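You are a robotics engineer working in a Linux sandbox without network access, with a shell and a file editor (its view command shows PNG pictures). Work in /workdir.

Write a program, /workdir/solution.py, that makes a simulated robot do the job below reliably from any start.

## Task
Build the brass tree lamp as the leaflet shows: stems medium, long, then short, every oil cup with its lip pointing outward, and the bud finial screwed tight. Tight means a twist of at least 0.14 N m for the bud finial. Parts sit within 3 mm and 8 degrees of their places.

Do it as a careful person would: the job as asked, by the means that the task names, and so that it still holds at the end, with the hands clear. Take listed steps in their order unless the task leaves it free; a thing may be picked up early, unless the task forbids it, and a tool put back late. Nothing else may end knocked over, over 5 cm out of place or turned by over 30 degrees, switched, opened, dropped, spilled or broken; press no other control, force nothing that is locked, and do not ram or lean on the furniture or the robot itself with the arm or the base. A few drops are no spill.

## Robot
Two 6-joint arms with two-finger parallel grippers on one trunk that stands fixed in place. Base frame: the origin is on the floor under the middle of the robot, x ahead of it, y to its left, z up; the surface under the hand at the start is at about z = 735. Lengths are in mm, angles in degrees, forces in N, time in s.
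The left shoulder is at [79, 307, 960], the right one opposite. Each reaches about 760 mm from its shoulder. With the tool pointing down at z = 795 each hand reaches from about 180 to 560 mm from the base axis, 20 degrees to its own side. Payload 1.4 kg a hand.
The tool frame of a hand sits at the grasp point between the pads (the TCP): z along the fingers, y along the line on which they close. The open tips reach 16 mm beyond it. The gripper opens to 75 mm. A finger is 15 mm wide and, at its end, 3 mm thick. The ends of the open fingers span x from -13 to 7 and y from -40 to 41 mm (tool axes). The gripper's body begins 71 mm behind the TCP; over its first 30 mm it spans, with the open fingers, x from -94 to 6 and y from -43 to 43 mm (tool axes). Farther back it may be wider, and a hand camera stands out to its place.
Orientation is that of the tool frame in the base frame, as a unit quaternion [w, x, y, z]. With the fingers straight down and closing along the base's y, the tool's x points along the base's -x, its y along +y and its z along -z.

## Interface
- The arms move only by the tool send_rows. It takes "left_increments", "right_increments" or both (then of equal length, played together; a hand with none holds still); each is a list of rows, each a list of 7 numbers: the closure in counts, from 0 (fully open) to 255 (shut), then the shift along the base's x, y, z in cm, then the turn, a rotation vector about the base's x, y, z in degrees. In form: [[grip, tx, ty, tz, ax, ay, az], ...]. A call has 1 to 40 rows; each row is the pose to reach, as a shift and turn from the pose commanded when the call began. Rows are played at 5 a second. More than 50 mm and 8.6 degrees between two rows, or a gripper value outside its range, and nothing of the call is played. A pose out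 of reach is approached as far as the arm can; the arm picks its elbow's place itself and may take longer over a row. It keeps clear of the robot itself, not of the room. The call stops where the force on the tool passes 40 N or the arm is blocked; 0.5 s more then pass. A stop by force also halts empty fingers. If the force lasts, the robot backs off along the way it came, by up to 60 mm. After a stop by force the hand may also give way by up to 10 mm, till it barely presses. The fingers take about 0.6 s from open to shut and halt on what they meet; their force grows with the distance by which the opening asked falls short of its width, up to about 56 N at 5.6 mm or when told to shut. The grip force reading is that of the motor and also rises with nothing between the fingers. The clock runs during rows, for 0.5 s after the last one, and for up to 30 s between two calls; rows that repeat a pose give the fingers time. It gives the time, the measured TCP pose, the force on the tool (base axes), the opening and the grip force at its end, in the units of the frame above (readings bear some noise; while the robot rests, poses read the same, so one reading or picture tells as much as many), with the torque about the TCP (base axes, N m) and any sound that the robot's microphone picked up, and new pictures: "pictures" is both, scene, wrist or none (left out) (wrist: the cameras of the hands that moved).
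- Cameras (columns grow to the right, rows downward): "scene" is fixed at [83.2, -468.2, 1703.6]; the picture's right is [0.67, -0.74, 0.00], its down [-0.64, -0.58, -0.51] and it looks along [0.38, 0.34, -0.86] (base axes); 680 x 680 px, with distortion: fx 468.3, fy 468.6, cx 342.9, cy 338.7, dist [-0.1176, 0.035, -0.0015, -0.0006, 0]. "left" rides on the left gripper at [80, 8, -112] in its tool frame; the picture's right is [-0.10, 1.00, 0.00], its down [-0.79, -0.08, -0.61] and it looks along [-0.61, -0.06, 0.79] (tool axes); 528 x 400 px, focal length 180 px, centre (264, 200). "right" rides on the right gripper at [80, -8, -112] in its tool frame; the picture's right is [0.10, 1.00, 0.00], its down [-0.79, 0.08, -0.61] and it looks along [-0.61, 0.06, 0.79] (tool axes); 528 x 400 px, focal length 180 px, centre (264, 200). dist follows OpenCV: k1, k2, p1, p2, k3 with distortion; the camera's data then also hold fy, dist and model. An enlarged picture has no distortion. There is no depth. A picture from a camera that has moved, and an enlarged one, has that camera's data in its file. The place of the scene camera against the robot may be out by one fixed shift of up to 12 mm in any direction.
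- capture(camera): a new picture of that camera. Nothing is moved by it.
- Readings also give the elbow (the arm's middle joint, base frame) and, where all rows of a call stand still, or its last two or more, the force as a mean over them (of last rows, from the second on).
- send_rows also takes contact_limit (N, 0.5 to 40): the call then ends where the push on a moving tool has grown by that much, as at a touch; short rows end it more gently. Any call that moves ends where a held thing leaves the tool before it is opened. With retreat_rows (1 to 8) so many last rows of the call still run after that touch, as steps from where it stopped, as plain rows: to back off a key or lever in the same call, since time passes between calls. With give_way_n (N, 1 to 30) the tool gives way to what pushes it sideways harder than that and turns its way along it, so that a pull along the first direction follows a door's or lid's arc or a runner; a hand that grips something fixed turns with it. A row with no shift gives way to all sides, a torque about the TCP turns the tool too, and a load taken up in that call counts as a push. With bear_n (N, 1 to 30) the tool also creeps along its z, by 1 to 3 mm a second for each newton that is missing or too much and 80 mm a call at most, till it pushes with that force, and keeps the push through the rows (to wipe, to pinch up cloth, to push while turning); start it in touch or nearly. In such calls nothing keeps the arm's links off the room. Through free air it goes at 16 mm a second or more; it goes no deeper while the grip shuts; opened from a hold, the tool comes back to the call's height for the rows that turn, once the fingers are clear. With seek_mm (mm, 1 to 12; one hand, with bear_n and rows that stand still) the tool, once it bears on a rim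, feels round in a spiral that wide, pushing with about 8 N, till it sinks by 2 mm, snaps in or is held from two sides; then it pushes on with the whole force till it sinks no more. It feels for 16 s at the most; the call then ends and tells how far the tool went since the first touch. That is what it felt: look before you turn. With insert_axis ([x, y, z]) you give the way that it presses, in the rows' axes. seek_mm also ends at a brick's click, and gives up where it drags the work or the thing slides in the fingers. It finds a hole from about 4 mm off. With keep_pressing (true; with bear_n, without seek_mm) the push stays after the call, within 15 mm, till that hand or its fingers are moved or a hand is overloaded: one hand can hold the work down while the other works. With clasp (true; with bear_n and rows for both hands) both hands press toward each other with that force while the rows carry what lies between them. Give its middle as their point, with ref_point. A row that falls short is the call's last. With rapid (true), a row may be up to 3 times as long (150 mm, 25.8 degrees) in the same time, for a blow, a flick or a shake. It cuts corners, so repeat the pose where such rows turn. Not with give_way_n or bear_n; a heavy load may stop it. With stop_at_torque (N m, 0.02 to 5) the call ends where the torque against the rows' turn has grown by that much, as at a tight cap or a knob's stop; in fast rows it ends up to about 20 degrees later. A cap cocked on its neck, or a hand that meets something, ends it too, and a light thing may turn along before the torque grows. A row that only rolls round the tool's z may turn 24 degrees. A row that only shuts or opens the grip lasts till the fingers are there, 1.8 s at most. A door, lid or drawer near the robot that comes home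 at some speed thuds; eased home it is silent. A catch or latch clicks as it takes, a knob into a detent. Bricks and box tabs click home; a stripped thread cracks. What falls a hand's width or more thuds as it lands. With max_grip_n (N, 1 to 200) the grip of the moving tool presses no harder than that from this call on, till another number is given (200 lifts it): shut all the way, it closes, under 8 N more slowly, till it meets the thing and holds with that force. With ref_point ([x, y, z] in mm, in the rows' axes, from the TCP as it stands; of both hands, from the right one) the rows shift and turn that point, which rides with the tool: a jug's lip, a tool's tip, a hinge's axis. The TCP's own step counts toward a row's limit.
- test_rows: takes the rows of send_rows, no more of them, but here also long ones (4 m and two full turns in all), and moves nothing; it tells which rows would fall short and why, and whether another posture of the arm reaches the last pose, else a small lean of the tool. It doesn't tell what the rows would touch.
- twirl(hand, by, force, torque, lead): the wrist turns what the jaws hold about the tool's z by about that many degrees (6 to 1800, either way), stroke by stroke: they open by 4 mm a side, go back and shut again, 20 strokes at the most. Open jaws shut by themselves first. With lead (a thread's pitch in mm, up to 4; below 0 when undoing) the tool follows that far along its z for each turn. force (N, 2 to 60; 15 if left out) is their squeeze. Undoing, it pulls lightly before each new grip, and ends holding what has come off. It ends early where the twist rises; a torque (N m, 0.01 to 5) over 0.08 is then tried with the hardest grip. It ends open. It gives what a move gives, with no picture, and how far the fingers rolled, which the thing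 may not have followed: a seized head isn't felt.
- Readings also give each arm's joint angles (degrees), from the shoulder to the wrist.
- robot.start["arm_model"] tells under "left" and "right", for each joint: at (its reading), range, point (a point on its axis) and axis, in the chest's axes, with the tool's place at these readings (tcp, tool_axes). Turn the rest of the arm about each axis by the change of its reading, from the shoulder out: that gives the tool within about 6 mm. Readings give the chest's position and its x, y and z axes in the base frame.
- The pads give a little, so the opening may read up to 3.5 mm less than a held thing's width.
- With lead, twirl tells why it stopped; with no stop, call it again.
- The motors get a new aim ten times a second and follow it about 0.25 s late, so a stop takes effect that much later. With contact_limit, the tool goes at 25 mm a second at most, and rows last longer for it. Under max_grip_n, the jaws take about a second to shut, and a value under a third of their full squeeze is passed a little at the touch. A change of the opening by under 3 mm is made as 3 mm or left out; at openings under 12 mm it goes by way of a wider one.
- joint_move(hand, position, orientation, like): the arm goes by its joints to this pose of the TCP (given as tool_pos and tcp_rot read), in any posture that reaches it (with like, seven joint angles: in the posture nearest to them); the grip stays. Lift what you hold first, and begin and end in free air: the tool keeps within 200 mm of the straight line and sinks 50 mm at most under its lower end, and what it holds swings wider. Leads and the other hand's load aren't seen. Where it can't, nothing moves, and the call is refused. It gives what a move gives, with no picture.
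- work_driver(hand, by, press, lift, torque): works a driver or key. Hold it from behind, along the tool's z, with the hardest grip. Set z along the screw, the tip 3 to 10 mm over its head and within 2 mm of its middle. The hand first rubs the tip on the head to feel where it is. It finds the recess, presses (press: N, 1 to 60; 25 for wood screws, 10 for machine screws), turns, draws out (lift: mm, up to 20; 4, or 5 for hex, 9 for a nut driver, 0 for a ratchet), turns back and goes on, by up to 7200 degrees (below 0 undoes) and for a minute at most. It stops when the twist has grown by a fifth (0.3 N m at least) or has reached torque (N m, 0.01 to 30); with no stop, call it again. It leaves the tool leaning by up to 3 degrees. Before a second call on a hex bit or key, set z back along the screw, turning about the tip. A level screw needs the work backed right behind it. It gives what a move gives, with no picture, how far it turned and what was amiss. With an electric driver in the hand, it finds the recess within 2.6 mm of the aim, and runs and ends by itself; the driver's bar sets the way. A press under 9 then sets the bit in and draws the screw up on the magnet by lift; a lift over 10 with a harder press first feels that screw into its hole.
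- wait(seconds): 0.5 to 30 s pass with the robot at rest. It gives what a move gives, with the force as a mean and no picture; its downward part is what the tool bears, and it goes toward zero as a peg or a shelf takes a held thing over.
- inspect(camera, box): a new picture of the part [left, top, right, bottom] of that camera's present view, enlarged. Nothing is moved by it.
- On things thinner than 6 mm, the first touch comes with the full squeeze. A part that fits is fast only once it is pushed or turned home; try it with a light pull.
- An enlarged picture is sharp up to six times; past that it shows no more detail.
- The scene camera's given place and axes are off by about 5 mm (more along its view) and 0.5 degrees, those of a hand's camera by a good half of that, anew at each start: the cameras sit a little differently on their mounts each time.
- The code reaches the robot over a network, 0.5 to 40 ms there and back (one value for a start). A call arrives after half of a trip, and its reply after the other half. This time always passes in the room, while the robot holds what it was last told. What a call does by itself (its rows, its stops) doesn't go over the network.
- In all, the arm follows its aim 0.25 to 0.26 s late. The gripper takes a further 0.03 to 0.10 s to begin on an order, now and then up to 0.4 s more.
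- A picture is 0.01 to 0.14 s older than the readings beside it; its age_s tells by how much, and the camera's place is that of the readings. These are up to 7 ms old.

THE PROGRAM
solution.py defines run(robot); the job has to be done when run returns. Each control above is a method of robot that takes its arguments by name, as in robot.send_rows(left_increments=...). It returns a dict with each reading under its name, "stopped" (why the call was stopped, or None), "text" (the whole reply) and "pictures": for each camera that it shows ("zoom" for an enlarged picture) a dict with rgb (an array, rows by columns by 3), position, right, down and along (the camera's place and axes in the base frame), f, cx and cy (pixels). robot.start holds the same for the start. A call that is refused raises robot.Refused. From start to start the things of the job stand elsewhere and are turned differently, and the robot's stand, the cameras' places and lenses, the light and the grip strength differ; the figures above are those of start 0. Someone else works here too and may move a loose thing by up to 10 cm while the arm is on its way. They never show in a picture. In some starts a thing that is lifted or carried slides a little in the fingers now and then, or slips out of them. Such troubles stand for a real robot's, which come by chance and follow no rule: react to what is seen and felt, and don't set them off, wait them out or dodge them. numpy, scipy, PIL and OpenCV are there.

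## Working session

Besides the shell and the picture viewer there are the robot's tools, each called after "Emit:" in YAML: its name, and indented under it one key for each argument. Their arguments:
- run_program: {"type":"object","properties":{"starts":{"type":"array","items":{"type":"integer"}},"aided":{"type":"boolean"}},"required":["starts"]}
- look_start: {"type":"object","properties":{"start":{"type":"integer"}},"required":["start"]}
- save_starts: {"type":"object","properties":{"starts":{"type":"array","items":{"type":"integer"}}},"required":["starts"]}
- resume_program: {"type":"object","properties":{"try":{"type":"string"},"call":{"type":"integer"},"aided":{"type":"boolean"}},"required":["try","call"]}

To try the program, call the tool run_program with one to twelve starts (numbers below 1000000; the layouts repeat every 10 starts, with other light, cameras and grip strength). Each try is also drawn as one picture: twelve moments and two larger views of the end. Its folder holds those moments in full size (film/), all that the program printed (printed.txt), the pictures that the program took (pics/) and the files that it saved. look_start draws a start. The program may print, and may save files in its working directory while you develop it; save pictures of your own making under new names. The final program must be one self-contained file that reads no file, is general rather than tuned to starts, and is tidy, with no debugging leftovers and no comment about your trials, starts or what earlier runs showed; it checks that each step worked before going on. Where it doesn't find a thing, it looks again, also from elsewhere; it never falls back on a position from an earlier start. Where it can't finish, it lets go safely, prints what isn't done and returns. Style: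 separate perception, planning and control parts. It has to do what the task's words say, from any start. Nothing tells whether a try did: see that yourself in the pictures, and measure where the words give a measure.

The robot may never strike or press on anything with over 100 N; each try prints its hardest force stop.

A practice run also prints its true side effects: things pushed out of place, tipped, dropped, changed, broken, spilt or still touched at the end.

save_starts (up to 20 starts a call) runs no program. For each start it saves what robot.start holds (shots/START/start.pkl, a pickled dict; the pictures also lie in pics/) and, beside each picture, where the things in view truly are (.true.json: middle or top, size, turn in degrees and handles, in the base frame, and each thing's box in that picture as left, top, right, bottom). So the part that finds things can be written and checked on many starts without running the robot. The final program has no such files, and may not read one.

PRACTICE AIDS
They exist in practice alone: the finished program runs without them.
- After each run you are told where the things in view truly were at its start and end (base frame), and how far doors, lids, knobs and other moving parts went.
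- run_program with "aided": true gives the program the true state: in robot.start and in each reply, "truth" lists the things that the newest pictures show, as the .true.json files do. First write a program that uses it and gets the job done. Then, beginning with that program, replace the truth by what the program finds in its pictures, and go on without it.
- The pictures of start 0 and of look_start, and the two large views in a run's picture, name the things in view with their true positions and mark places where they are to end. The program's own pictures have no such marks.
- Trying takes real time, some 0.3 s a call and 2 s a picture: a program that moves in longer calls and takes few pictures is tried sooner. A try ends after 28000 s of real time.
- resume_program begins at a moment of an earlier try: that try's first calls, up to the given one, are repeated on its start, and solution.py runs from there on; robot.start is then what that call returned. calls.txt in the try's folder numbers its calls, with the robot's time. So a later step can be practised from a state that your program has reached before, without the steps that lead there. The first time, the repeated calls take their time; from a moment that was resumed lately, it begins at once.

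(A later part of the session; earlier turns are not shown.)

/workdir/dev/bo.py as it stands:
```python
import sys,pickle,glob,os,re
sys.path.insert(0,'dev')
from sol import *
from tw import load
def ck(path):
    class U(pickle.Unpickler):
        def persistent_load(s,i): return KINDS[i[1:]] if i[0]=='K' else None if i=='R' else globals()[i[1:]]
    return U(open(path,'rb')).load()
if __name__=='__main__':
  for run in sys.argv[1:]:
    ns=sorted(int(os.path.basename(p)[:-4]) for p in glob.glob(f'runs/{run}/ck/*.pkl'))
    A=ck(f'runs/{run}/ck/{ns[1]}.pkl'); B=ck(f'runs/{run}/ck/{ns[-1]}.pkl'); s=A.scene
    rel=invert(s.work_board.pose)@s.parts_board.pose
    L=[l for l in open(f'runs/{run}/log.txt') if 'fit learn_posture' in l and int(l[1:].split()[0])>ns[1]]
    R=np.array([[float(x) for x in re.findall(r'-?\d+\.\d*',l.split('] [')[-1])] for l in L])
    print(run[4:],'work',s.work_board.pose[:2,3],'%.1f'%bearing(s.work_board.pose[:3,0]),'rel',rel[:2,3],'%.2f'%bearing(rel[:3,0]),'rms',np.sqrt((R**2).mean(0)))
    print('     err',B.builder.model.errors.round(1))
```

```bash
cd /workdir && sed -n 1,330p dev/src/g_build.py
```

```text
class Handling:
    """Takes loose parts and sets them down."""

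    def __init__(self, shop):
        self.shop, self.scene = shop, shop.scene

    def sees(self, arm, part, radius, least_match=0.55):
        """Measures a loose part from where the arm is; tells whether it lies within the radius.

        One view tells little of its tilt, so that stays nearly as it was.
        """
        picture = self.shop.picture(arm, np.vstack([part.points + way for way in ring(radius, 0, 4)]))
        spread = resting_spread(part.pose, 1.5, 1.2 if part.kind is CUP else 3.0)
        seen = measured(picture, self.scene.settled(part), radius, spread, self.shop.brass(part), 180 * (radius > 8))
        log('look', part.kind.name, '%.2f' % seen.match, twist_between(part.pose, seen.pose))  #dbg
        if seen.match > least_match:
            part.pose = seen.pose
        return seen.match > least_match

    def look_in_hand(self, arm):
        """Measures how the held part sits in the fingers."""
        load = arm.load
        picture = self.shop.picture(arm, np.vstack([load.points, load.points - 8 * UP]))
        load.pose = picture.eye.pose @ invert(arm.model.mount) @ arm.in_hand
        seen = measured(picture, load, 10, IN_HAND_SPREAD, self.shop.brass(), 15 * (load.kind is CUP))
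        in_hand = arm.model.mount @ invert(picture.eye.pose) @ seen.pose
        log('in hand', load.kind.name, '%.2f' % seen.match, twist_between(arm.in_hand, in_hand), 'width %.1f' % arm.opening)  #dbg
        if seen.match > 0.45:
            arm.in_hand = in_hand

    def above_ground(self, tool, opening):
        """The tool pose, lifted a little if its fingertips would graze the table or a board."""
        tips = np.vstack([apply(tool @ finger, np.vstack(FINGER_SECTIONS[:2])) for finger in finger_poses(opening)])
        return shift(0, 0, np.clip(max(self.scene.support(tip) + 2 - tip[2] for tip in tips), 0, 4)) @ tool

    def take(self, move):
        """Takes a loose part and lifts it."""
        arm, part, shop = move.arm, move.part, self.shop
        kind, height = part.kind, hover_height(part.pose)
        shop.last_seen = part.middle
        arm.set_opening(move.opening)
        shop.travel(arm, raised(part.pose @ move.grasp, height))
        overview = shop.learn_posture(arm)
        if not self.sees(arm, part, 15):
            shop.lose(part)
            raise Setback(f"the {kind.name} is not where it was")
        shop.mind_strays(overview)
        obstacles, pose = self.scene.obstacles(part), self.scene.settled(part).pose
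        if best_placing(arm.model, obstacles, pose[None], invert(move.grasp), move.opening, [height]) is None:
            raise Setback(f"the {kind.name} needs another grasp")
        above = shift(0, 0, kind.radius + 8 if not kind.reach else 35)
        arm.slide(above @ part.pose @ move.grasp)
        if not self.sees(arm, part, 5, least_match=0.4):
            shop.lose(part)
            raise Setback(f"the {kind.name} is not under the hand")
        tool = self.above_ground(part.pose @ move.grasp, move.opening)
        arm.slide(above @ tool)
        if arm.slide(tool, speed=40, contact_limit=14) and norm(arm.tool[:3, 3] - tool[:3, 3]) > 5:
            raise Setback(f"the fingers met something on the way to the {kind.name}")
        in_hand = invert(arm.tool) @ part.pose
        arm.shut(CARRY_SQUEEZE)
        log('gripped', kind.name, 'width %.1f of %.1f' % (arm.opening, move.width), twist_between(tool, arm.tool))  #dbg
        if abs(arm.opening - move.width) > 5:
            shop.lose(part)
            arm.open(move.opening)
            raise Setback(f"the fingers did not close on the {kind.name}")
        self.scene.loose.remove(part)
        off_centre = apply(in_hand @ move.grasp, GRIP_POINT[None])[0, 1]
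        arm.held, arm.in_hand, arm.taken_from = kind, shift(0, -off_centre, 0) @ in_hand, part.pose
        arm.lift(height)
        self.look_in_hand(arm)

    def set_down(self, arm, poses, falls=False):
        """Stands or lays the held part at the handiest of the poses; gives it, if it is then seen to rest so."""
        kind, opening, shop = arm.held, min(arm.opening + 16, MAX_OPENING), self.shop
        pose = best_placing(arm.model, self.scene.obstacles(), poses, arm.in_hand, opening)
        if pose is None:
            raise Setback(f"no way to set the {kind.name} down")
        shop.travel(arm, raised(pose @ invert(arm.in_hand), HOVER_Z))
        shop.mind_strays(shop.learn_posture(arm))
        if any(cdist(stray, apply(pose, kind.points)).min() < 5 for stray in self.scene.strays) or \
                best_placing(arm.model, self.scene.obstacles(), pose[None], arm.in_hand, opening) is None:
            raise Setback(f"the spot for the {kind.name} is not free")
        for height in (45, 14):
            tool = shift(0, 0, height) @ pose @ invert(arm.in_hand)
            if arm.slide(tool) or norm((arm.tool - tool)[:3, 3]) > 6:
                raise Setback(f"something is in the way of the {kind.name}")
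        self.look_in_hand(arm)
        pose = nearest_equal(kind, pose, arm.load.pose)
        if best_placing(arm.model, self.scene.obstacles(), pose[None], arm.in_hand, opening) is None:
            raise Setback(f"the {kind.name} has turned in the fingers")
        arm.slide(shift(0, 0, 8) @ pose @ invert(arm.in_hand), speed=40)
        arm.slide(shift(0, 0, -1) @ pose @ invert(arm.in_hand), speed=20)
        arm.relax()
        show_now(self.shop, arm, 'down')  #dbg
        part = Body.of(kind, pose)
        arm.open(opening)
        self.scene.loose.append(part)
        arm.lift(HOVER_Z)
        if falls or not self.sees(arm, part, 12, least_match=0.5):
            shop.lose(part)
            shop.search(kind)
            return None
        return part

    def put_down(self, arm):
        """Gets rid of the held part at any free spot: upright, or as it lay before, or else as level as may be."""
        kind, obstacles, anyhow = arm.held, self.scene.obstacles(), LEVEL_GRIPS @ arm.in_hand
        spots = list(itertools.islice(free_spots(self.scene, obstacles, kind, [arm], 25), 4))
        steady = (np.eye(4), turn("y", 180.0 * kind.reversible), arm.taken_from)
        options = [(turn("z", AROUND) @ attitude, False) for attitude in steady]
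        options += [(anyhow[tilt_of(anyhow) < most], True) for most in (10, 20, 40, 181)]
        for attitudes, falls in options:
            if spots and len(attitudes):
                poses = np.concatenate([resting_at(kind, attitudes, spot + 2 * falls * UP) for spot in spots])
                if best_placing(arm.model, obstacles, poses, arm.in_hand, arm.opening + 16) is not None:
                    return self.set_down(arm, poses, falls)
        return self.set_down(arm, arm.taken_from[None])

    def fetch(self, parts, goal_costs, early=False):
        """Brings the handiest of the parts toward the builder's hand, by way of stops; tells whether it is there.

        early: the part is only to be brought to a stop.
        """
        name, shop = parts[0].kind.name, self.shop
        for _ in range(6):
            moves = [plan_move(self.scene, part, goal_costs, shop.builder, shop.helper, early) for part in parts]
            move = min(filter(None, moves), key=lambda move: move.cost, default=None)
            move = move or plan_clearing(self.scene, parts[0], shop.builder, shop.helper)
            if move is None:
                for part in parts:
                    shop.lose(part)
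                raise Setback(f"no way to take the {name}")
            log('MOVE', describe(move, move.part))  #dbg
            self.scene.failed_grasps.append(move.part.pose @ move.grasp)
            self.take(move)
            self.scene.failed_grasps.pop()
            if move.stop is None:
                return True
            moved = self.set_down(move.arm, move.part.kind.equals(move.stop), move.falls)
            if moved is None or (early and move.part in parts):
                return False
            parts = [moved] if move.part in parts else parts
        raise Setback(f"the {name} does not come to stand")


class Fitting:
    """Puts the part that the builder holds in its place on the lamp, and checks it there."""

    def __init__(self, shop, handling):
        self.shop, self.scene, self.handling = shop, shop.scene, handling
        self.builder, self.helper = shop.builder, shop.helper
        self.side_view = self.shaken = False
        self.unchecked = None

    def watch(self, target):
        """Brings the helper's camera to look across the builder's line of sight."""
        sight = bearing(target - self.builder.model.camera(self.builder.joints)[:3, 3])
        across = np.clip(wrap(sight + 160, 180) - 70, -110, -30)
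        self.side_view = self.shop.view(self.helper, target, across, 50, 260, beside_other=True)

    def sight(self, base, place, part=None):
        """Measures a part, or else the held one, and the base that it goes on, as the builder's camera sees them."""
        builder, shop = self.builder, self.shop
        points = np.vstack([(part or builder.load).points, ring(30, -35, 8) + (base.pose @ place)[:3, 3]])
        pictures = [shop.picture(builder, points)]
        tool = pictures[0].eye.pose @ invert(builder.model.mount)
        seen = Body.of(base.kind, base.pose, (1.5, 1.5, 4, 3, 3, 2) if base.kind.reach else (0.4, 0.4, 3, 3, 3, 2))
        stems = [stem for stem in self.scene.fitted if base.kind is FOOT and stem.kind.reversible and stem is not part]
        for stem in stems:
            seen.pieces = seen.pieces + [apply(invert(base.pose) @ stem.pose, piece) for piece in stem.pieces]
        clutter = shop.brass(base, part, *stems)
        if part is None:
            load = Body.of(builder.held, tool @ builder.in_hand, IN_HAND_SPREAD)
        else:
            load = Body.of(part.kind, part.pose, (3, 3, 6, 3, 3, 2))
        way = shift(image_shift(pictures[0], seen, 8, clutter + [load]))
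        seen.pose, load.pose = way @ seen.pose, way @ load.pose if part else load.pose
        fit(pictures, [load, seen], (12, 8, 5), clutter)
        if part and part.kind.folds:
            load.pose = load.pose @ best_turn(pictures, load, clutter + [seen])
        if self.side_view:
            pictures.append(shop.picture(self.helper, points, (0.3, 0.3, 0.3, 5, 5, 5)))
            align_side_view(pictures[1], seen, load, pictures[0].eye, clutter)
        fit(pictures, [load, seen], (8, 6, 4, 3, 3), clutter)
        if part is None:
            log('sight %.2f %.2f' % (load.match, seen.match), twist_between(builder.in_hand, invert(tool) @ load.pose))  #dbg
            builder.in_hand = invert(tool) @ load.pose
        return load, seen

    def line_up(self, base, place):
        """Steers the held part to the place by sight; gives the base as it was seen."""
        builder, kind = self.builder, self.builder.held
        for tolerance in (0, 1.0, 1.3, 1.6, 2.0, 2.5):
            load, seen = self.sight(base, place)
            if min(load.match, seen.match) < 0.35:
                raise Setback(f"the {kind.name} and its place are not to be seen")
            goal = seen.pose @ place
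            if not kind.folds:
                goal = shift(goal[:3, 3] - load.pose[:3, 3]) @ aligned(load.pose, goal[:3, 2])
            error = twist_between(load.pose, goal)
            log('line up', error, 'base', twist_between(base.pose, seen.pose))  #dbg
            step = error * (0.6 if tolerance else 1.0)
            step[5] *= not tolerance or abs(error[5]) > 3
            tool = nudge(builder.load.pose, step) @ invert(builder.in_hand)
            builder.shift_aim(twist_between(builder.tool, tool), 15)
            if norm(error[3:5]) < tolerance and norm(error[:3]) < 1.5 * tolerance:
                return seen
        raise Setback(f"the {kind.name} does not line up")

    def insert(self, base, place, depth, slack):
        """Lines the held part up at a place, given in the frame of the base, and lowers it by the depth.

        It may fall short of that by the slack. Gives the base as it was seen.
        """
        builder, goal = self.builder, base.pose @ place
        self.shop.travel(builder, shift(0, 0, 22) @ goal @ invert(builder.in_hand))
        self.handling.look_in_hand(builder)
        builder.slide(shift(0, 0, 6) @ goal @ invert(builder.in_hand), 40)
        self.watch(goal[:3, 3])
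        for _ in range(3):
            seen = self.line_up(base, place)
            down = -seen.pose[:3, 2]
            way = depth + (seen.pose @ place - builder.load.pose)[:3, 3] @ down
            went = builder.push(down * (way + 1), 18)
            log('inserted %.1f of %.1f' % (went, way))  #dbg
            show_now(self.shop, builder, 'entered')  #dbg
            if went > way - slack:
                return seen
            builder.push(-down * (way + 1), 30)
        raise Setback(f"the {builder.held.name} does not go into its place")

    def over_rod(self, kind):
        """The heights through which the hand lowers a part down the rod."""
        top = self.scene.foot.pose[2, 3] + ROD_HEIGHT + kind.grip_height
        return [top + 30, top - 20, top - 70]

    def start_on_rod(self, depth, slack):
        """Brings the held part by the depth over the rod's end; gives the way down the rod."""
        builder, scene, kind = self.builder, self.scene, self.builder.held
        seat = best_placing(builder.model, scene.obstacles(), kind.equals(scene.seat(kind)), builder.in_hand,
                            builder.opening + 16, self.over_rod(kind))
        if seat is None:
            raise Setback(f"the {kind.name} does not sit well in the fingers")
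        if seat[2, 2] < 0:
            seat, builder.in_hand = seat @ kind.flip, builder.in_hand @ kind.flip
        place = invert(scene.foot.pose) @ seat
        place[2, 3] = ROD_HEIGHT + HOVER_GAP
        self.unchecked = scene.foot, Body.of(kind, scene.seat(kind))
        if kind is FINIAL:
            self.unchecked[1].pose = scene.foot.pose @ shift(0, 0, ROD_HEIGHT - depth)
        return -self.insert(scene.foot, place, HOVER_GAP + depth, slack).pose[:3, 2]

    def release(self):
        """Lets the held part go in its place, backs off and checks it."""
        base, part = self.unchecked
        self.builder.relax()
        show_now(self.shop, self.builder, 'seated')  #dbg
        self.builder.open(self.builder.opening + 16)
        self.scene.fitted.append(part)
        self.shop.withdraw(self.builder)
        if not self.check(base, part):
            self.unchecked = base, part
            raise Setback(f"the {part.kind.name} did not stay in its place")

    def thread(self):
        """Slides the held stem or crown down the rod."""
        builder, seat = self.builder, self.scene.seat(self.builder.held)
        down = self.start_on_rod(14, 4.0)
        for short, speed in ((16, 50), (4, 18)):
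            builder.push(down * max(builder.load.pose[2, 3] - seat[2, 3] - short, 1), speed)
        self.release()

    def seat_cup(self, crown, socket):
        """Lowers the held cup into the socket; if the crown has crept round, the cup brings it back."""
        builder, scene, place = self.builder, self.scene, invert(crown.pose) @ socket
        if best_placing(builder.model, scene.obstacles(), socket[None], builder.in_hand, builder.opening + 16,
                        [hover_height(socket)]) is None:
            raise Setback("the cup does not sit well in the fingers")
        self.unchecked = crown, Body.of(CUP, socket)
        depth = SOCKET_RIM - SOCKET_FLOOR + 6
        seen = self.insert(crown, shift(0, 0, depth) @ place, depth, 2.7)
        back = wrap(bearing(scene.seat(crown.kind)[:3, 0]) - bearing(seen.pose[:3, 0]), 360 / crown.kind.folds)
        back = np.clip(back, -20, 20) if abs(back) > 2.2 else 0.0
        log('crown back', back)  #dbg
        if back:
            builder.swing(seen.pose[:3, 3], back)
        scene.move_crown(crown, (turn("z", back) @ seen.pose)[:3, :3])
        self.unchecked[1].pose = crown.pose @ place
        self.release()

    def sightings(self, base, part, from_here):
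        """The poses of a part on the lamp, measured against its base, from one side after the other."""
        builder, place = self.builder, invert(base.pose) @ part.pose
        outward = bearing(part.middle - builder.model.shoulder[:3, 3])
        for azimuth in [None] * from_here + [0, 45, -45]:
            if azimuth is not None:
                self.side_view = False
                if not self.shop.view(builder, part.middle, outward + azimuth, 35 if part.kind is CUP else 50, 190):
                    continue
            seen, under = self.sight(base, place, part)
            log('CHECK', part.kind.name, '%.2f %.2f' % (seen.match, under.match), twist_between(place, invert(under.pose) @ seen.pose), 'base', twist_between(base.pose, under.pose))  #dbg
            if seen.match > 0.55:
                yield base.pose @ invert(under.pose) @ seen.pose if under.match > 0.5 else seen.pose

    def check(self, base, part, from_here=True):
        """Tells whether a fitted part sits well. One that does not counts as loose or, if unseen, as missing."""
        scene, pose = self.scene, None
        for pose in self.sightings(base, part, from_here):
            if sits_well(part, pose):
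                if part.kind.reach:
                    scene.move_crown(part, pose[:3, :3])
                self.unchecked = None
                return True
        scene.fitted.remove(part)
        self.shop.last_seen, self.unchecked = part.middle, None
        if pose is not None and part.kind is CUP:
            scene.loose.append(Body.of(CUP, pose))
        return False

    def review(self):
        """After a setback at the lamp: finds the foot again, and looks whether the part has dropped into its place."""
        base, part = self.unchecked
        offset = invert(base.pose) @ part.pose
        self.shop.find_foot()
        part.pose = base.pose @ offset
        if part not in self.scene.fitted and part.kind in self.shop.missing():
            self.scene.fitted.append(part)
        if part in self.scene.fitted:
            self.check(base, part, from_here=False)
```

```bash
cd /workdir && sed -n 330,620p dev/src/g_build.py
```

```text
            self.check(base, part, from_here=False)
        self.unchecked = None

    def review_cups(self):
        """After a part has fallen on the lamp: looks whether the cups are still in their places."""
        self.shaken = False
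        for crown in list(self.scene.fitted):
            for cup in filter(None, self.scene.cups_on(crown)):
                self.check(crown, cup, from_here=False)


class Screwing:
    """Screws the finial down the rod, stroke by stroke."""

    def __init__(self, shop, fitting):
        self.shop, self.scene, self.builder, self.fitting = shop, shop.scene, shop.builder, fitting
        self.loaded_steps = 0
        self.finial = self.axis = self.midway = None

    def start(self):
        """Rests the held finial on the rod's end and gives it a first turn, so that the thread takes."""
        builder, fitting = self.builder, self.fitting
        fitting.start_on_rod(THREAD_LEAD_IN, 3.0)
        builder.relax()
        builder.push(-UP, 18)
        fitting.side_view = False
        self.shop.park(self.shop.helper)
        point, aim = builder.load.pose[:3, 3], builder.model.tool(builder.aim)
        forward, _ = turning_range(builder.model, self.scene.obstacles(), aim, point, builder.opening + 16)
        log('first stroke', forward, _)  #dbg
        builder.swing(point, max(forward, -45), 0.5)
        fitting.release()

    def sight(self):
        """The way from where the finial is thought to be to where it is seen, and the gap under it."""
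        stem, finial = self.scene.on_rod(SHORT), self.finial
        seen, under = self.fitting.sight(stem, invert(stem.pose) @ finial.pose, finial)
        log('finial seen %.2f %.2f' % (seen.match, under.match), (seen.pose - finial.pose)[:3, 3], 'gap %.1f' % (seen.pose[2, 3] - under.pose[2, 3] - SHORT.height))  #dbg
        if seen.match < 0.4:
            self.fitting.unchecked = self.scene.foot, finial
            raise Setback("the finial is not to be seen on the rod")
        return (seen.pose - finial.pose)[:3, 3], seen.pose[2, 3] - under.pose[2, 3] - SHORT.height

    def approach(self, obstacles):
        """Brings the open hand round the finial, midway between the ends of a stroke."""
        builder = self.builder
        self.shop.park(self.shop.helper)
        tool = plan_screwing(builder.model, obstacles, self.finial, SCREW_OPENING)
        builder.set_opening(SCREW_OPENING + 10)
        self.shop.travel(builder, shift(clear_way(builder.model, obstacles, tool, SCREW_OPENING)) @ tool)
        builder.slide(tool, 60)
        way, _ = self.sight()
        self.midway, self.axis = shift(way) @ tool, self.finial.pose[:3, 3] + way + FINIAL.grip_height * UP

    def let_go(self, angle):
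        """Opens the hand and swings it round the finial, till it stands at that angle from midway."""
        builder = self.builder
        builder.open(SCREW_OPENING)
        builder.swing(self.axis, angle - wrap(bearing(builder.tool[:3, 1]) - bearing(self.midway[:3, 1])))
        builder.slide(turn_about(self.axis, angle) @ self.midway, 30)

    def grip(self, angle):
        self.let_go(angle)
        self.builder.shut(SCREW_SQUEEZE)
        checkpoint(self.assembly, 'stroke')  #dbg
        if abs(self.builder.opening - FINIAL.grip_width) > 4:
            self.fitting.unchecked = self.scene.foot, self.finial
            raise Setback("the fingers did not close on the finial")

    @property
    def way_left(self):
        return self.finial.pose[2, 3] - self.scene.seat(FINIAL)[2, 3]

    def stroke(self, first, last, **options):
        """Turns the finial from one angle of the hand to another; tells whether a rising twist stopped that.

        The soft arm follows the rod, so the way that the hand takes tells where the rod truly is.
        """
        builder, sink = self.builder, THREAD_PITCH * (first - last) / 360
        self.grip(first)
        start = builder.tool
        stopped = builder.swing(self.axis, last - first, sink + 0.4, **options)
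        log('stroke', first, last, stopped and 'STOP', builder.lag, builder.reading('moment'), 'felt', (pivot_of(start, builder.tool, self.axis) - self.axis)[:2], 'left %.1f' % self.way_left, 'w %.1f' % builder.opening)  #dbg
        if stopped and "torque" not in stopped:
            raise Setback(f"the hand stopped in a stroke: {stopped}")
        if not stopped:
            down = shift(0, 0, -min(sink, self.way_left))
            self.finial.pose, self.midway = down @ self.finial.pose, down @ self.midway
            self.axis += min(abs(first - last) / 150, 0.7) * (pivot_of(start, builder.tool, self.axis) - self.axis)
        return bool(stopped)

    def is_down(self):
        """Whether the finial has been turned far enough to be on the stem, or is seen to be."""
        if self.way_left < 3:
            return True
        self.let_go(0)
        return self.sight()[1] < 3.5

    def pull_tight(self, first, last):
        """Turns on in small steps till the twist is well over what is asked; tells whether it came to that.

        At not much more the pads slip and the loose foot turns, so the aim comes down as the steps add up.
        """
        twists = []
        self.grip(first)
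        for _ in range(int(min(first - last, 60) / 3)):
            self.builder.swing(self.axis, -3.0)
            twists.append(self.builder.twist)
            log('  twist', self.builder.lag, self.builder.reading('moment'), 'w %.1f' % self.builder.opening, '%.2f' % twists[-1])  #dbg
            self.loaded_steps += twists[-1] > 0.1
            aim = np.interp(self.loaded_steps, (8, 15), (AIMED_TWIST, LEAST_TWIST))
            if len(twists) > 5 and np.mean(twists[-3:]) > aim:
                return True
        return False

    def screw_down(self, obstacles):
        """Makes strokes till the finial is tight. One that binds before it is down has started askew, and is undone."""
        for number in range(MOST_STROKES):
            forward, back = turning_range(self.builder.model, obstacles, self.midway, self.axis, SCREW_OPENING)
            if back - forward < 30:
                raise Setback("there is no room to turn the finial")
            if not self.stroke(back if number or forward > -30 else 0, forward, stop_at_torque=SEATING_TORQUE):
                continue
            if not self.is_down():
                for _ in range(2):
                    self.stroke(forward, back)
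            elif self.pull_tight(back, forward):
                return
        raise Setback("the finial does not come tight")

    def tighten(self):
        self.finial, self.fitting.side_view = self.scene.on_rod(FINIAL), False
        obstacles = self.scene.obstacles(self.finial)
        self.approach(obstacles)
        try:
            self.screw_down(obstacles)
        finally:
            self.let_go(0)
            self.shop.withdraw(self.builder)


class Assembly:
    """Goes through the leaflet's steps, and picks up the thread after each setback."""

    def __init__(self, robot):
        self.shop = Workshop(robot)
        self.scene, self.builder = self.shop.scene, self.shop.builder
        self.handling = Handling(self.shop)
        self.fitting = Fitting(self.shop, self.handling)
        self.screwing = Screwing(self.shop, self.fitting)
        self.screwing.assembly = self  #dbg
        self.surveyed = self.tight = False
        self.tries = 0

    def look_round(self):
        self.shop.get_bearings()
        self.shop.survey()
        self.surveyed = True

    def loose(self, kind):
        """The loose parts of a kind; missing ones are searched for first."""
        self.shop.search(kind)
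        parts = [part for part in self.scene.loose if part.kind is kind]
        if not parts:
            raise Setback(f"no {kind.name} is to be found")
        return parts

    def rod_costs(self, kind):
        scene = self.scene
        return fitting_costs(self.builder.model, scene.obstacles(), kind, scene.seat(kind), self.fitting.over_rod(kind))

    def clear_behind(self):
        """Brings forward the parts to which the growing lamp would bar the way."""
        for kind in STACK[2:]:
            part = self.loose(kind)[0]
            if self.shop.arm_for(part.middle) is self.builder:
                now, later = (picking_costs(self.builder.model, scene, part)[0].min()
                              for scene in (self.scene, self.scene.finished()))
                log('behind', part.kind.name, now, later)  #dbg
                if later >= now + 2:
                    self.handling.fetch([part], self.rod_costs(kind), early=True)

    def stack(self, kind):
        if kind is LOWER_CROWN and self.tries < MOST_TRIES / 2:
            self.clear_behind()
        if self.handling.fetch(self.loose(kind), self.rod_costs(kind)):
            (self.screwing.start if kind is FINIAL else self.fitting.thread)()

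    def hang_cup(self, crown):
        """Fills the farthest free socket; a cup that sits badly in one is set right first."""
        scene, cups = self.scene, self.loose(CUP)
        free = [socket for socket, cup in zip(sockets_of(crown), scene.cups_on(crown)) if cup is None]
        socket = max(free, key=lambda socket: norm(socket[:3, 3] - self.builder.model.shoulder[:3, 3]))
        for stray, near in itertools.product(cups, free):
            if norm(stray.middle - near[:3, 3]) < 40:
                socket, cups = near, [stray]
                self.fitting.unchecked = crown, Body.of(CUP, socket)
        costs = fitting_costs(self.builder.model, scene.obstacles(cups[0]), CUP, socket, [hover_height(socket)])
        if self.handling.fetch(cups, costs):
            self.fitting.seat_cup(crown, socket)

    def tighten(self):
        self.screwing.tighten()
        self.tight = True

    def steps_left(self):
        """The steps that are not done, in their order, as (description, action)."""
        if not self.surveyed:
            yield "finding the parts", self.look_round
        for kind in STACK:
            part = self.scene.on_rod(kind)
            if part is None:
                yield f"fitting the {kind.name}", functools.partial(self.stack, kind)
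            for _ in range(self.scene.cups_on(part).count(None) if part else kind.folds):
                yield f"setting a cup on the {kind.name}", functools.partial(self.hang_cup, part)
        if not self.tight:
            yield "tightening the finial", self.tighten

    def free_hands(self):
        """Brings both hands, empty, into free air. A part that is on the rod already is let go there."""
        shop, scene = self.shop, self.scene
        for arm in shop.arms:
            if arm.closure == 255 and (not arm.held or scene.round_rod(arm.load)):
                shop.last_seen = arm.tool[:3, 3]
                self.fitting.shaken |= not arm.held and scene.near_rod(shop.last_seen, 130)
                arm.open(arm.opening + 16)
            if grip_z(arm.tool) < HOVER_Z - 5 and not scene.near_rod(arm.tool[:3, 3]):
                arm.lift(HOVER_Z)
            elif not arm.held and scene.obstacles().clearance(arm.shells(arm.joints[None]))[0] < 10:
                shop.withdraw(arm)
            if arm.held:
                self.handling.put_down(arm)

    def take_step(self, action):
        """Clears up after any setback, with a fresh survey now and then, and goes on with the action."""
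        if self.surveyed:
            self.free_hands()
            self.shop.examine_strays()
            if self.tries and self.tries % 4 == 0 and self.scene.on_rod(FINIAL) is None:
                self.shop.survey()
        if self.fitting.unchecked:
            self.fitting.review()
        elif self.fitting.shaken:
            self.fitting.review_cups()
        else:
            action()

    def build(self):
        """Works till the lamp is done, or till many tries in a row bring it no farther."""
        fewest = np.inf
        while steps := list(self.steps_left()):
            fewest, self.tries = min(fewest, len(steps)), 0 if len(steps) < fewest else self.tries + 1
            if self.tries > MOST_TRIES:
                return
            description, action = steps[0]
            checkpoint(self, description)  #dbg
            attempt(description, self.take_step, action)

    def leave(self):
        """Lets go of whatever is held and takes both hands away from the lamp."""
        if not attempt("letting go", self.free_hands):
            attempt("letting go", self.free_hands)
        for arm in self.shop.arms:
            attempt("taking the hands away", self.shop.park, arm)


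def attempt(description, action, *arguments):
    """Tells whether the action worked out. A computation that fails on an odd picture is a setback like any other."""
    try:
        action(*arguments)
    except Exception as setback:
        print(f"Setback in {description}: {setback}")
        log('SETBACK', setback, '' if isinstance(setback, Setback) else 'CRASH ' + traceback.format_exc())  #dbg
        return False
    return True


def run(robot):
    robot = Spy(robot)  #dbg
    assembly = Assembly(robot)
    assembly = resumed(robot, assembly)  #dbg
    assembly.build()
    assembly.leave()
    undone = list(dict.fromkeys(description for description, _ in assembly.steps_left()))
    print("Not done: " + "; ".join(undone) if undone else "The lamp is built and the finial is tight.")
```

```bash
cd /workdir && cat dev/tc4.py; cat dev/pr.py | head -80; grep -n "TIGHTENING_DRAG" dev/src/*.py; grep -n "def brass_blobs" -A45 dev/src/c_vision.py
```

```text
from pr import *
run='/workdir/runs/035_start272'
ns=sorted(int(os.path.basename(p)[:-4]) for p in glob.glob(f'{run}/ck/*.pkl'))
A=ck(f'{run}/ck/1261.pkl'); sc=A.scene; shop=A.shop; sc.strays=[]; sc.failed_grasps=[]
print(sc.work_board.pose[:3,3],shop.builder.model.base[:3,3],shop.helper.model.base[:3,3])
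s=[s for s,c in zip(sockets_of(sc.on_rod(UPPER_CROWN)),sc.cups_on(sc.on_rod(UPPER_CROWN))) if c is None][0]
goal=fitting_costs(shop.builder.model,sc.obstacles(),CUP,s,[hover_height(s)]); L=list(sc.loose)
for x in (180,195,210,240):
  out=[]
  for y in (-450,-300,-200,-100,0,100,200,300):
    p=Body.of(CUP,shift(x,y,TABLE_Z)@turn('z',87.)); sc.loose=L+[p]; m=plan_move(sc,p,goal,*shop.arms); out.append('%5s'%('NONE' if m is None else '%s%.0f'%(m.arm.side[0],m.cost)))
  print(x,*out,flush=True)
import sys,glob,os,time,pickle
sys.path.insert(0,'/workdir/dev')
import sol
from rl import *
from bo import ck
RUNS=sorted(glob.glob('/workdir/runs/02[234]_start*'))
def setup(seed):
    rng=np.random.default_rng(seed); run=RUNS[seed%len(RUNS)]
    ns=sorted(int(os.path.basename(p)[:-4]) for p in glob.glob(f'{run}/ck/*.pkl'))
    A=next(A for A in (ck(f'{run}/ck/{n}.pkl') for n in ns) if A.surveyed); sc=A.scene; sc.failed_grasps=[]; sc.strays=[]
    scatter(sc,rng); return A,sc,rng
def where(sc,p): return '%s(%.0f,%.0f t%.0f az%.0f)'%(p.kind.name[:10],*(apply(invert(sc.work_board.pose),p.middle[None])[0,:2]+[488,-70]),tilt_of(p.pose),bearing(p.pose[:3,2]))
def trial(seed,verbose=False):
    A,sc,rng=setup(seed); shop=A.shop; fails=[]; nm=[0]; worst=[0]
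    def fetch(parts,goal,early=False):
        for n in range(10):
            moves=[plan_move(sc,p,goal,shop.builder,shop.helper,early) for p in parts]
            m=min(filter(None,moves),key=lambda m:m.cost,default=None)
            if m is None:
                m=plan_clearing(sc,parts[0],*shop.arms)
                if m: fails.append('(cleared %s for %s)'%(where(sc,m.part),where(sc,parts[0])))
            if m is None:
                p=parts[0]; pk=min(picking_costs(a.model,sc,p)[0].min() for a in shop.arms)
                fails.append('%s n%d %s pick %.0f goal %.0f'%('early' if early else '',n,where(sc,p),pk,goal.min()))
                pickle.dump((seed,[(b.kind.name,b.pose) for b in sc.loose],[(b.kind.name,b.pose) for b in sc.fitted],sc.loose.index(p),goal,early),open(f'/tmp/fail_{seed}_{len(fails)}.pkl','wb'))
                return p
            nm[0]+=1; p=m.part; own=p in parts; parts=[p] if own else parts
            if verbose: print('  ',describe(m,p),'FALLS' if m.falls else '')
            if m.stop is None: return p
            p.pose=m.stop
            if m.falls or (not p.kind.folds and 3<abs(tilt_of(p.pose)-90)<80):
                xy=p.middle[:2]+rng.normal(size=2)*8
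                p.pose=rest(sc,CUP,xy,rng,rng.random()<.5) if p.kind is CUP else lying(sc,p.kind,bearing(p.pose[:3,2])+rng.normal()*15,xy)
            if early and own: return p
        fails.append('LOOP '+where(sc,p)); return parts[0]
    A.handling.fetch=fetch; A.loose=lambda k:[p for p in sc.loose if p.kind is k]
    for kind in STACK:
        if kind is LOWER_CROWN: A.clear_behind()
        p=fetch(A.loose(kind),A.rod_costs(kind)); sc.loose.remove(p); p.pose=sc.seat(kind); sc.fitted.append(p)
        for s in sorted(sockets_of(p),key=lambda s:-norm(s[:3,3]-shop.builder.model.shoulder[:3,3])):
            cups=A.loose(CUP); c=fetch(cups,fitting_costs(shop.builder.model,sc.obstacles(cups[0]),CUP,s,[hover_height(s)]))
            sc.loose.remove(c); c.pose=s; sc.fitted.append(c)
    return fails,nm[0],sc
if __name__=='__main__':
    for seed in range(int(sys.argv[1]),int(sys.argv[2])):
        t=time.time(); f,n,sc=trial(seed,len(sys.argv)>3); print(seed,'fy %.0f'%sc.foot.pose[1,3],n,'moves %.0fs'%(time.time()-t),f or '',flush=True)
dev/src/b_models.py:92:TIGHTENING_DRAG = 1.5  # the finial takes the crowns along by about this angle
dev/src/b_models.py:93:CROWN_YAW = {LOWER_CROWN: 45.0 + TIGHTENING_DRAG, UPPER_CROWN: TIGHTENING_DRAG}
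481:def brass_blobs(picture, unseen, explained, zone):
482-    """The blobs of a part's size that lie in the zone and that the explained bodies do not account for."""
483-    unseen = unseen | cv2.dilate(picture.mask(explained), np.ones((9, 9), np.uint8))
484-    brass = cv2.morphologyEx((picture.map("brass") > 0.45).astype(np.uint8), cv2.MORPH_CLOSE, np.ones((5, 5), np.uint8))
485-    brass = cv2.morphologyEx(brass & (1 - unseen), cv2.MORPH_OPEN, np.ones((3, 3), np.uint8))
486-    count, labels, stats, _ = cv2.connectedComponentsWithStats(brass)
487-    blobs = [Blob(picture, (labels == label).astype(np.uint8), unseen)
488-             for label in range(1, count) if stats[label, cv2.CC_STAT_AREA] > 60]
489-    return [blob for blob in blobs if zone.distance(blob.spot) < 0 and 350 < blob.area < 14000
490-            and norm(blob.spot - picture.eye.pose[:3, 3]) < 500]
491-
492-
493-def brass_share(pictures, body):
494-    """The share of the body's visible bulk that looks like brass."""
495-    inner = body.middle + (body.points - body.middle) * (1.0 if body.kind.reach else 0.7)
496-    values = []
497-    for picture in pictures:
498-        points = inner[picture.shows(inner)]
499-        if len(points):
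500-            values.extend(picture.sample(picture.map("brass"), picture.project(points)[0])[:, 0] > 0.4)
501-    return np.mean(values) if values else 0.0
502-
503-
504-def wick_scores(picture, cup, ways):
505-    """How plainly a white line shows where the cup has its wick, after each of the shifts."""
506-    if not looks_into(picture, cup):
507-        return np.zeros(len(ways))
508-    pixels = picture.project(ways[:, None] + apply(cup.pose, WICK_LINE))[0]
509-    across = np.gradient(pixels, axis=1)[..., ::-1] * [1, -1]
510-    across *= 3.5 * picture.pixels_per_mm(cup.middle) / (norm(across)[..., None] + 1e-6)
511-    middle, left, right = (picture.sample(picture.map("white"), pixels + side * across) for side in (0, 1, -1))
512-    return (middle - np.maximum(left, right)).mean(1)
513-
514-
515-def lacks_wick(pictures, cup):
516-    """How surely, from 0 to 1, the pictures that look into the cup show no wick where it should be."""
517-    scores = [wick_scores(picture, cup, ways_across(picture, 0.8, 3)[0]).max()
518-              for picture in pictures if looks_into(picture, cup)]
519-    return np.clip(1.3 - 4 * max(scores, default=0.25), 0, 1)
520-
521-
522-def cup_likeness(picture, cup, clutter):
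523-    """How well the outline and the wick of a cup lie on the picture, give or take a small shift."""
524-    _, pixels, normals = picture.outline(cup, clutter)
525-    if len(pixels) < 10:
526-        return 0.0
```

```bash
cd /workdir && cat dev/src/e_control.py; ls runs | tail -8
```

```text
# ======================================================================================
# Control: one arm with its gripper and camera
# ======================================================================================

ROWS_PER_SECOND = 5
WRIST_STIFFNESS = 0.14  # N m for each degree by which the hand trails its aim


class Setback(Exception):
    """A step did not work out; the job looks again and goes on from what it finds."""


def camera_pose(shot):
    axes = np.array([shot["right"], shot["down"], shot["along"]]).T
    return make_pose(Rotation.from_matrix(axes).as_matrix(), shot["position"])


class Arm:
    """Plays paths of joints as rows, works the gripper and takes pictures."""

    def __init__(self, robot, side):
        self.robot, self.side, self.reply = robot, side, robot.start
        self.commanded = self.read_pose
        self.read_mount = invert(self.commanded) @ camera_pose(robot.start["pictures"][side])
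        shoulder = np.r_[robot.start["arm_model"][side]["point"][0][:2], robot.start["chest position"][2]]
        self.model = ArmModel(shoulder, self.read_mount)
        self.closure, self.squeeze = 0.0, 200.0
        self.held = self.in_hand = self.taken_from = None

    def reading(self, name):
        return np.asarray(self.reply[f"{self.side}_{name}"], float)

    @property
    def read_pose(self):
        return make_pose(Rotation.from_quat(np.roll(self.reading("tcp_rot"), -1)).as_matrix(), self.reading("tool_pos"))

    @property
    def joints(self):
        return self.model.read_joints(self.read_pose)

    @property
    def aim(self):
        return self.model.read_joints(self.commanded)

    @property
    def tool(self):
        return self.model.tool(self.joints)

    @property
    def opening(self):
        return float(self.reading("gripper_width"))

    @property
    def load(self):
        """The held part, where it is thought to be."""
        return Body.of(self.held, self.tool @ self.in_hand)

    def shells(self, joints):
        shells = self.model.shells(joints, self.opening)
        return shells + [(shells[0][0] @ self.in_hand, self.held.shell)] if self.held else shells

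    @property
    def lag(self):
        """The twist from the aim to the tool. The joints are soft, so it tells of loads and touches."""
        return twist_between(self.commanded, self.read_pose)

    @property
    def twist(self):
        """The torque against a clockwise turn: the mean of the rough measures that motors and soft wrist give."""
        return (self.reading("moment")[2] + WRIST_STIFFNESS * self.lag[2]) / 2

    def play(self, rows_of_joints, **options):
        """Sends one row for each posture; gives why the robot stopped early, or None."""
        poses = self.model.read_pose(np.asarray(rows_of_joints))
        for first in range(0, len(poses), 40):
            batch = poses[first:first + 40]
            twists = twist_between(self.commanded, batch)
            rows = np.c_[np.full(len(twists), self.closure), twists[:, 3:] / 10, twists[:, :3]]
            try:
                self.reply = self.robot.send_rows(**{f"{self.side}_increments": rows.tolist()}, pictures="none",
                                                  max_grip_n=self.squeeze, **options)
            except self.robot.Refused as refusal:
                raise Setback(f"the robot refused a move: {refusal}") from refusal
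            stopped = self.reply["stopped"] or ("out of reach" if "out of reach" in self.reply["text"] else None)
            self.commanded = self.read_pose if stopped else batch[-1]
            if self.held and (self.opening < 10 or "left the tool" in (stopped or "")):
                kind, self.held = self.held, None
                raise Setback(f"the {kind.name} slipped out of the fingers")
            if stopped:
                return stopped
        return None

    def trust_reading(self):
        """In free air, empty and with no joint at its end, a lag means that the arm aims elsewhere than reckoned."""
        size = max(norm(self.lag[3:]) / 2.8, norm(self.lag[:3]) / 0.9)
        if not self.held and size > 1 and self.model.leeway(self.aim) > 8:
            self.commanded = nudge(self.commanded, min(0.8, 1.6 / size) * self.lag)

    def follow(self, path, speed=170.0, **options):
        """Moves along a path of joints at that speed (mm/s), easing in and out."""
        dense = np.vstack([np.linspace(a, b, int(np.abs(a - b).max()) + 2) for a, b in zip(path, path[1:])])
        poses = self.model.read_pose(dense)
        steps = twist_between(poses[:-1], poses[1:])
        turns = np.maximum(norm(steps[:, :3]), np.abs(np.diff(dense, axis=0)).max(1) * 0.8)
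        effort = np.r_[0, np.cumsum(np.maximum(norm(steps[:, 3:]) * ROWS_PER_SECOND / speed, turns / 7.8) + 1e-9)]
        count = int(effort[-1]) + 2
        pace = np.minimum(np.minimum(np.arange(count) + 0.5, np.arange(count)[::-1] + 0.5), 1.0)
        marks = np.cumsum(pace) / pace.sum() * effort[-1]
        return self.play(np.stack([np.interp(marks, effort, column) for column in dense.T], 1), **options)

    def _move_through(self, path, speed, **options):
        if self.model.leeway(path).min() < min(self.model.leeway(path[0]), 0) - 0.5:
            raise Setback("a pose is out of reach")
        return self.follow(path, speed, **options)

    def aim_at(self, tool, speed, **options):
        """Moves the aim of the tool to a pose in a straight line."""
        return self._move_through(straight_path(self.model, self.model.tool(self.aim), tool), speed, **options)

    def _aim_for(self, tool):
        """The aim that brings the tool to a pose, with the arm's droop under a load made up for."""
        return nudge(tool, -twist_between(self.model.tool(self.aim), self.tool)) if self.held else tool

    def slide(self, tool, speed=90.0, **options):
        """Moves the tool to a pose in a straight line."""
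        return self.aim_at(self._aim_for(tool), speed, **options)

    def lift(self, height):
        """Raises the grip point straight toward that height, as far as the arm reaches."""
        path = straight_path(self.model, self.model.tool(self.aim), self._aim_for(raised(self.tool, height)))
        leeway = self.model.leeway(path)
        path = path[np.logical_and.accumulate(leeway >= min(leeway[0], 0))]
        if len(path) > 1:
            self.follow(path, 90.0)

    def shift_aim(self, twist, speed):
        return self.aim_at(nudge(self.model.tool(self.aim), twist), speed)

    def push(self, way, speed):
        """Moves the aim along a way; gives how far the tool came along it."""
        start = self.tool
        self.shift_aim(np.r_[0, 0, 0, way], speed)
        return (self.tool - start)[:3, 3] @ way / norm(way)

    def swing(self, point, angle, sink=0.0, **options):
        """Turns the aim about the upright line through the point, and lowers it on the way."""
        shares = np.linspace(0, 1, int(abs(angle) / 3) + 2)
        tools = shift(0.0, 0.0, -sink * shares) @ turn_about(point, angle * shares) @ self.model.tool(self.aim)
        return self._move_through(self.model.joints_for(tools), 90.0, **options)

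    def relax(self):
        """Hands the load over to what it rests on, so that the hand will not spring up when it opens."""
        self.aim_at(self.tool, 25.0)
        if norm(self.lag[3:]) > 2:
            self.aim_at(self.tool, 25.0)

    def set_opening(self, opening):
        """The fingers go to this opening during the next move."""
        self.closure = float(np.clip(255 * (1 - opening / MAX_OPENING), 0, 255))

    def open(self, opening):
        self.set_opening(opening)
        self.held = None
        self.play([self.aim] * 2)

    def shut(self, squeeze):
        self.closure, self.squeeze = 255.0, squeeze
        self.play([self.aim] * 3)

    def shoot(self, window=None):
        """A picture of the whole view or of a window in it, as (rgb, focal length, centre, joints)."""
        if window is None:
            shot = self.robot.capture(camera=self.side)["pictures"][self.side]
        else:
            shot = self.robot.inspect(camera=self.side, box=[int(edge) for edge in window])["pictures"]["zoom"]
        joints = self.model.read_joints(camera_pose(shot) @ invert(self.read_mount))
        return np.asarray(shot["rgb"]), shot["f"], (shot["cx"] - 0.5, shot["cy"] - 0.5), joints


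034_start573
034_start674
034_start775
034_start876
034_start977
035_start165
035_start272
035_start977
```

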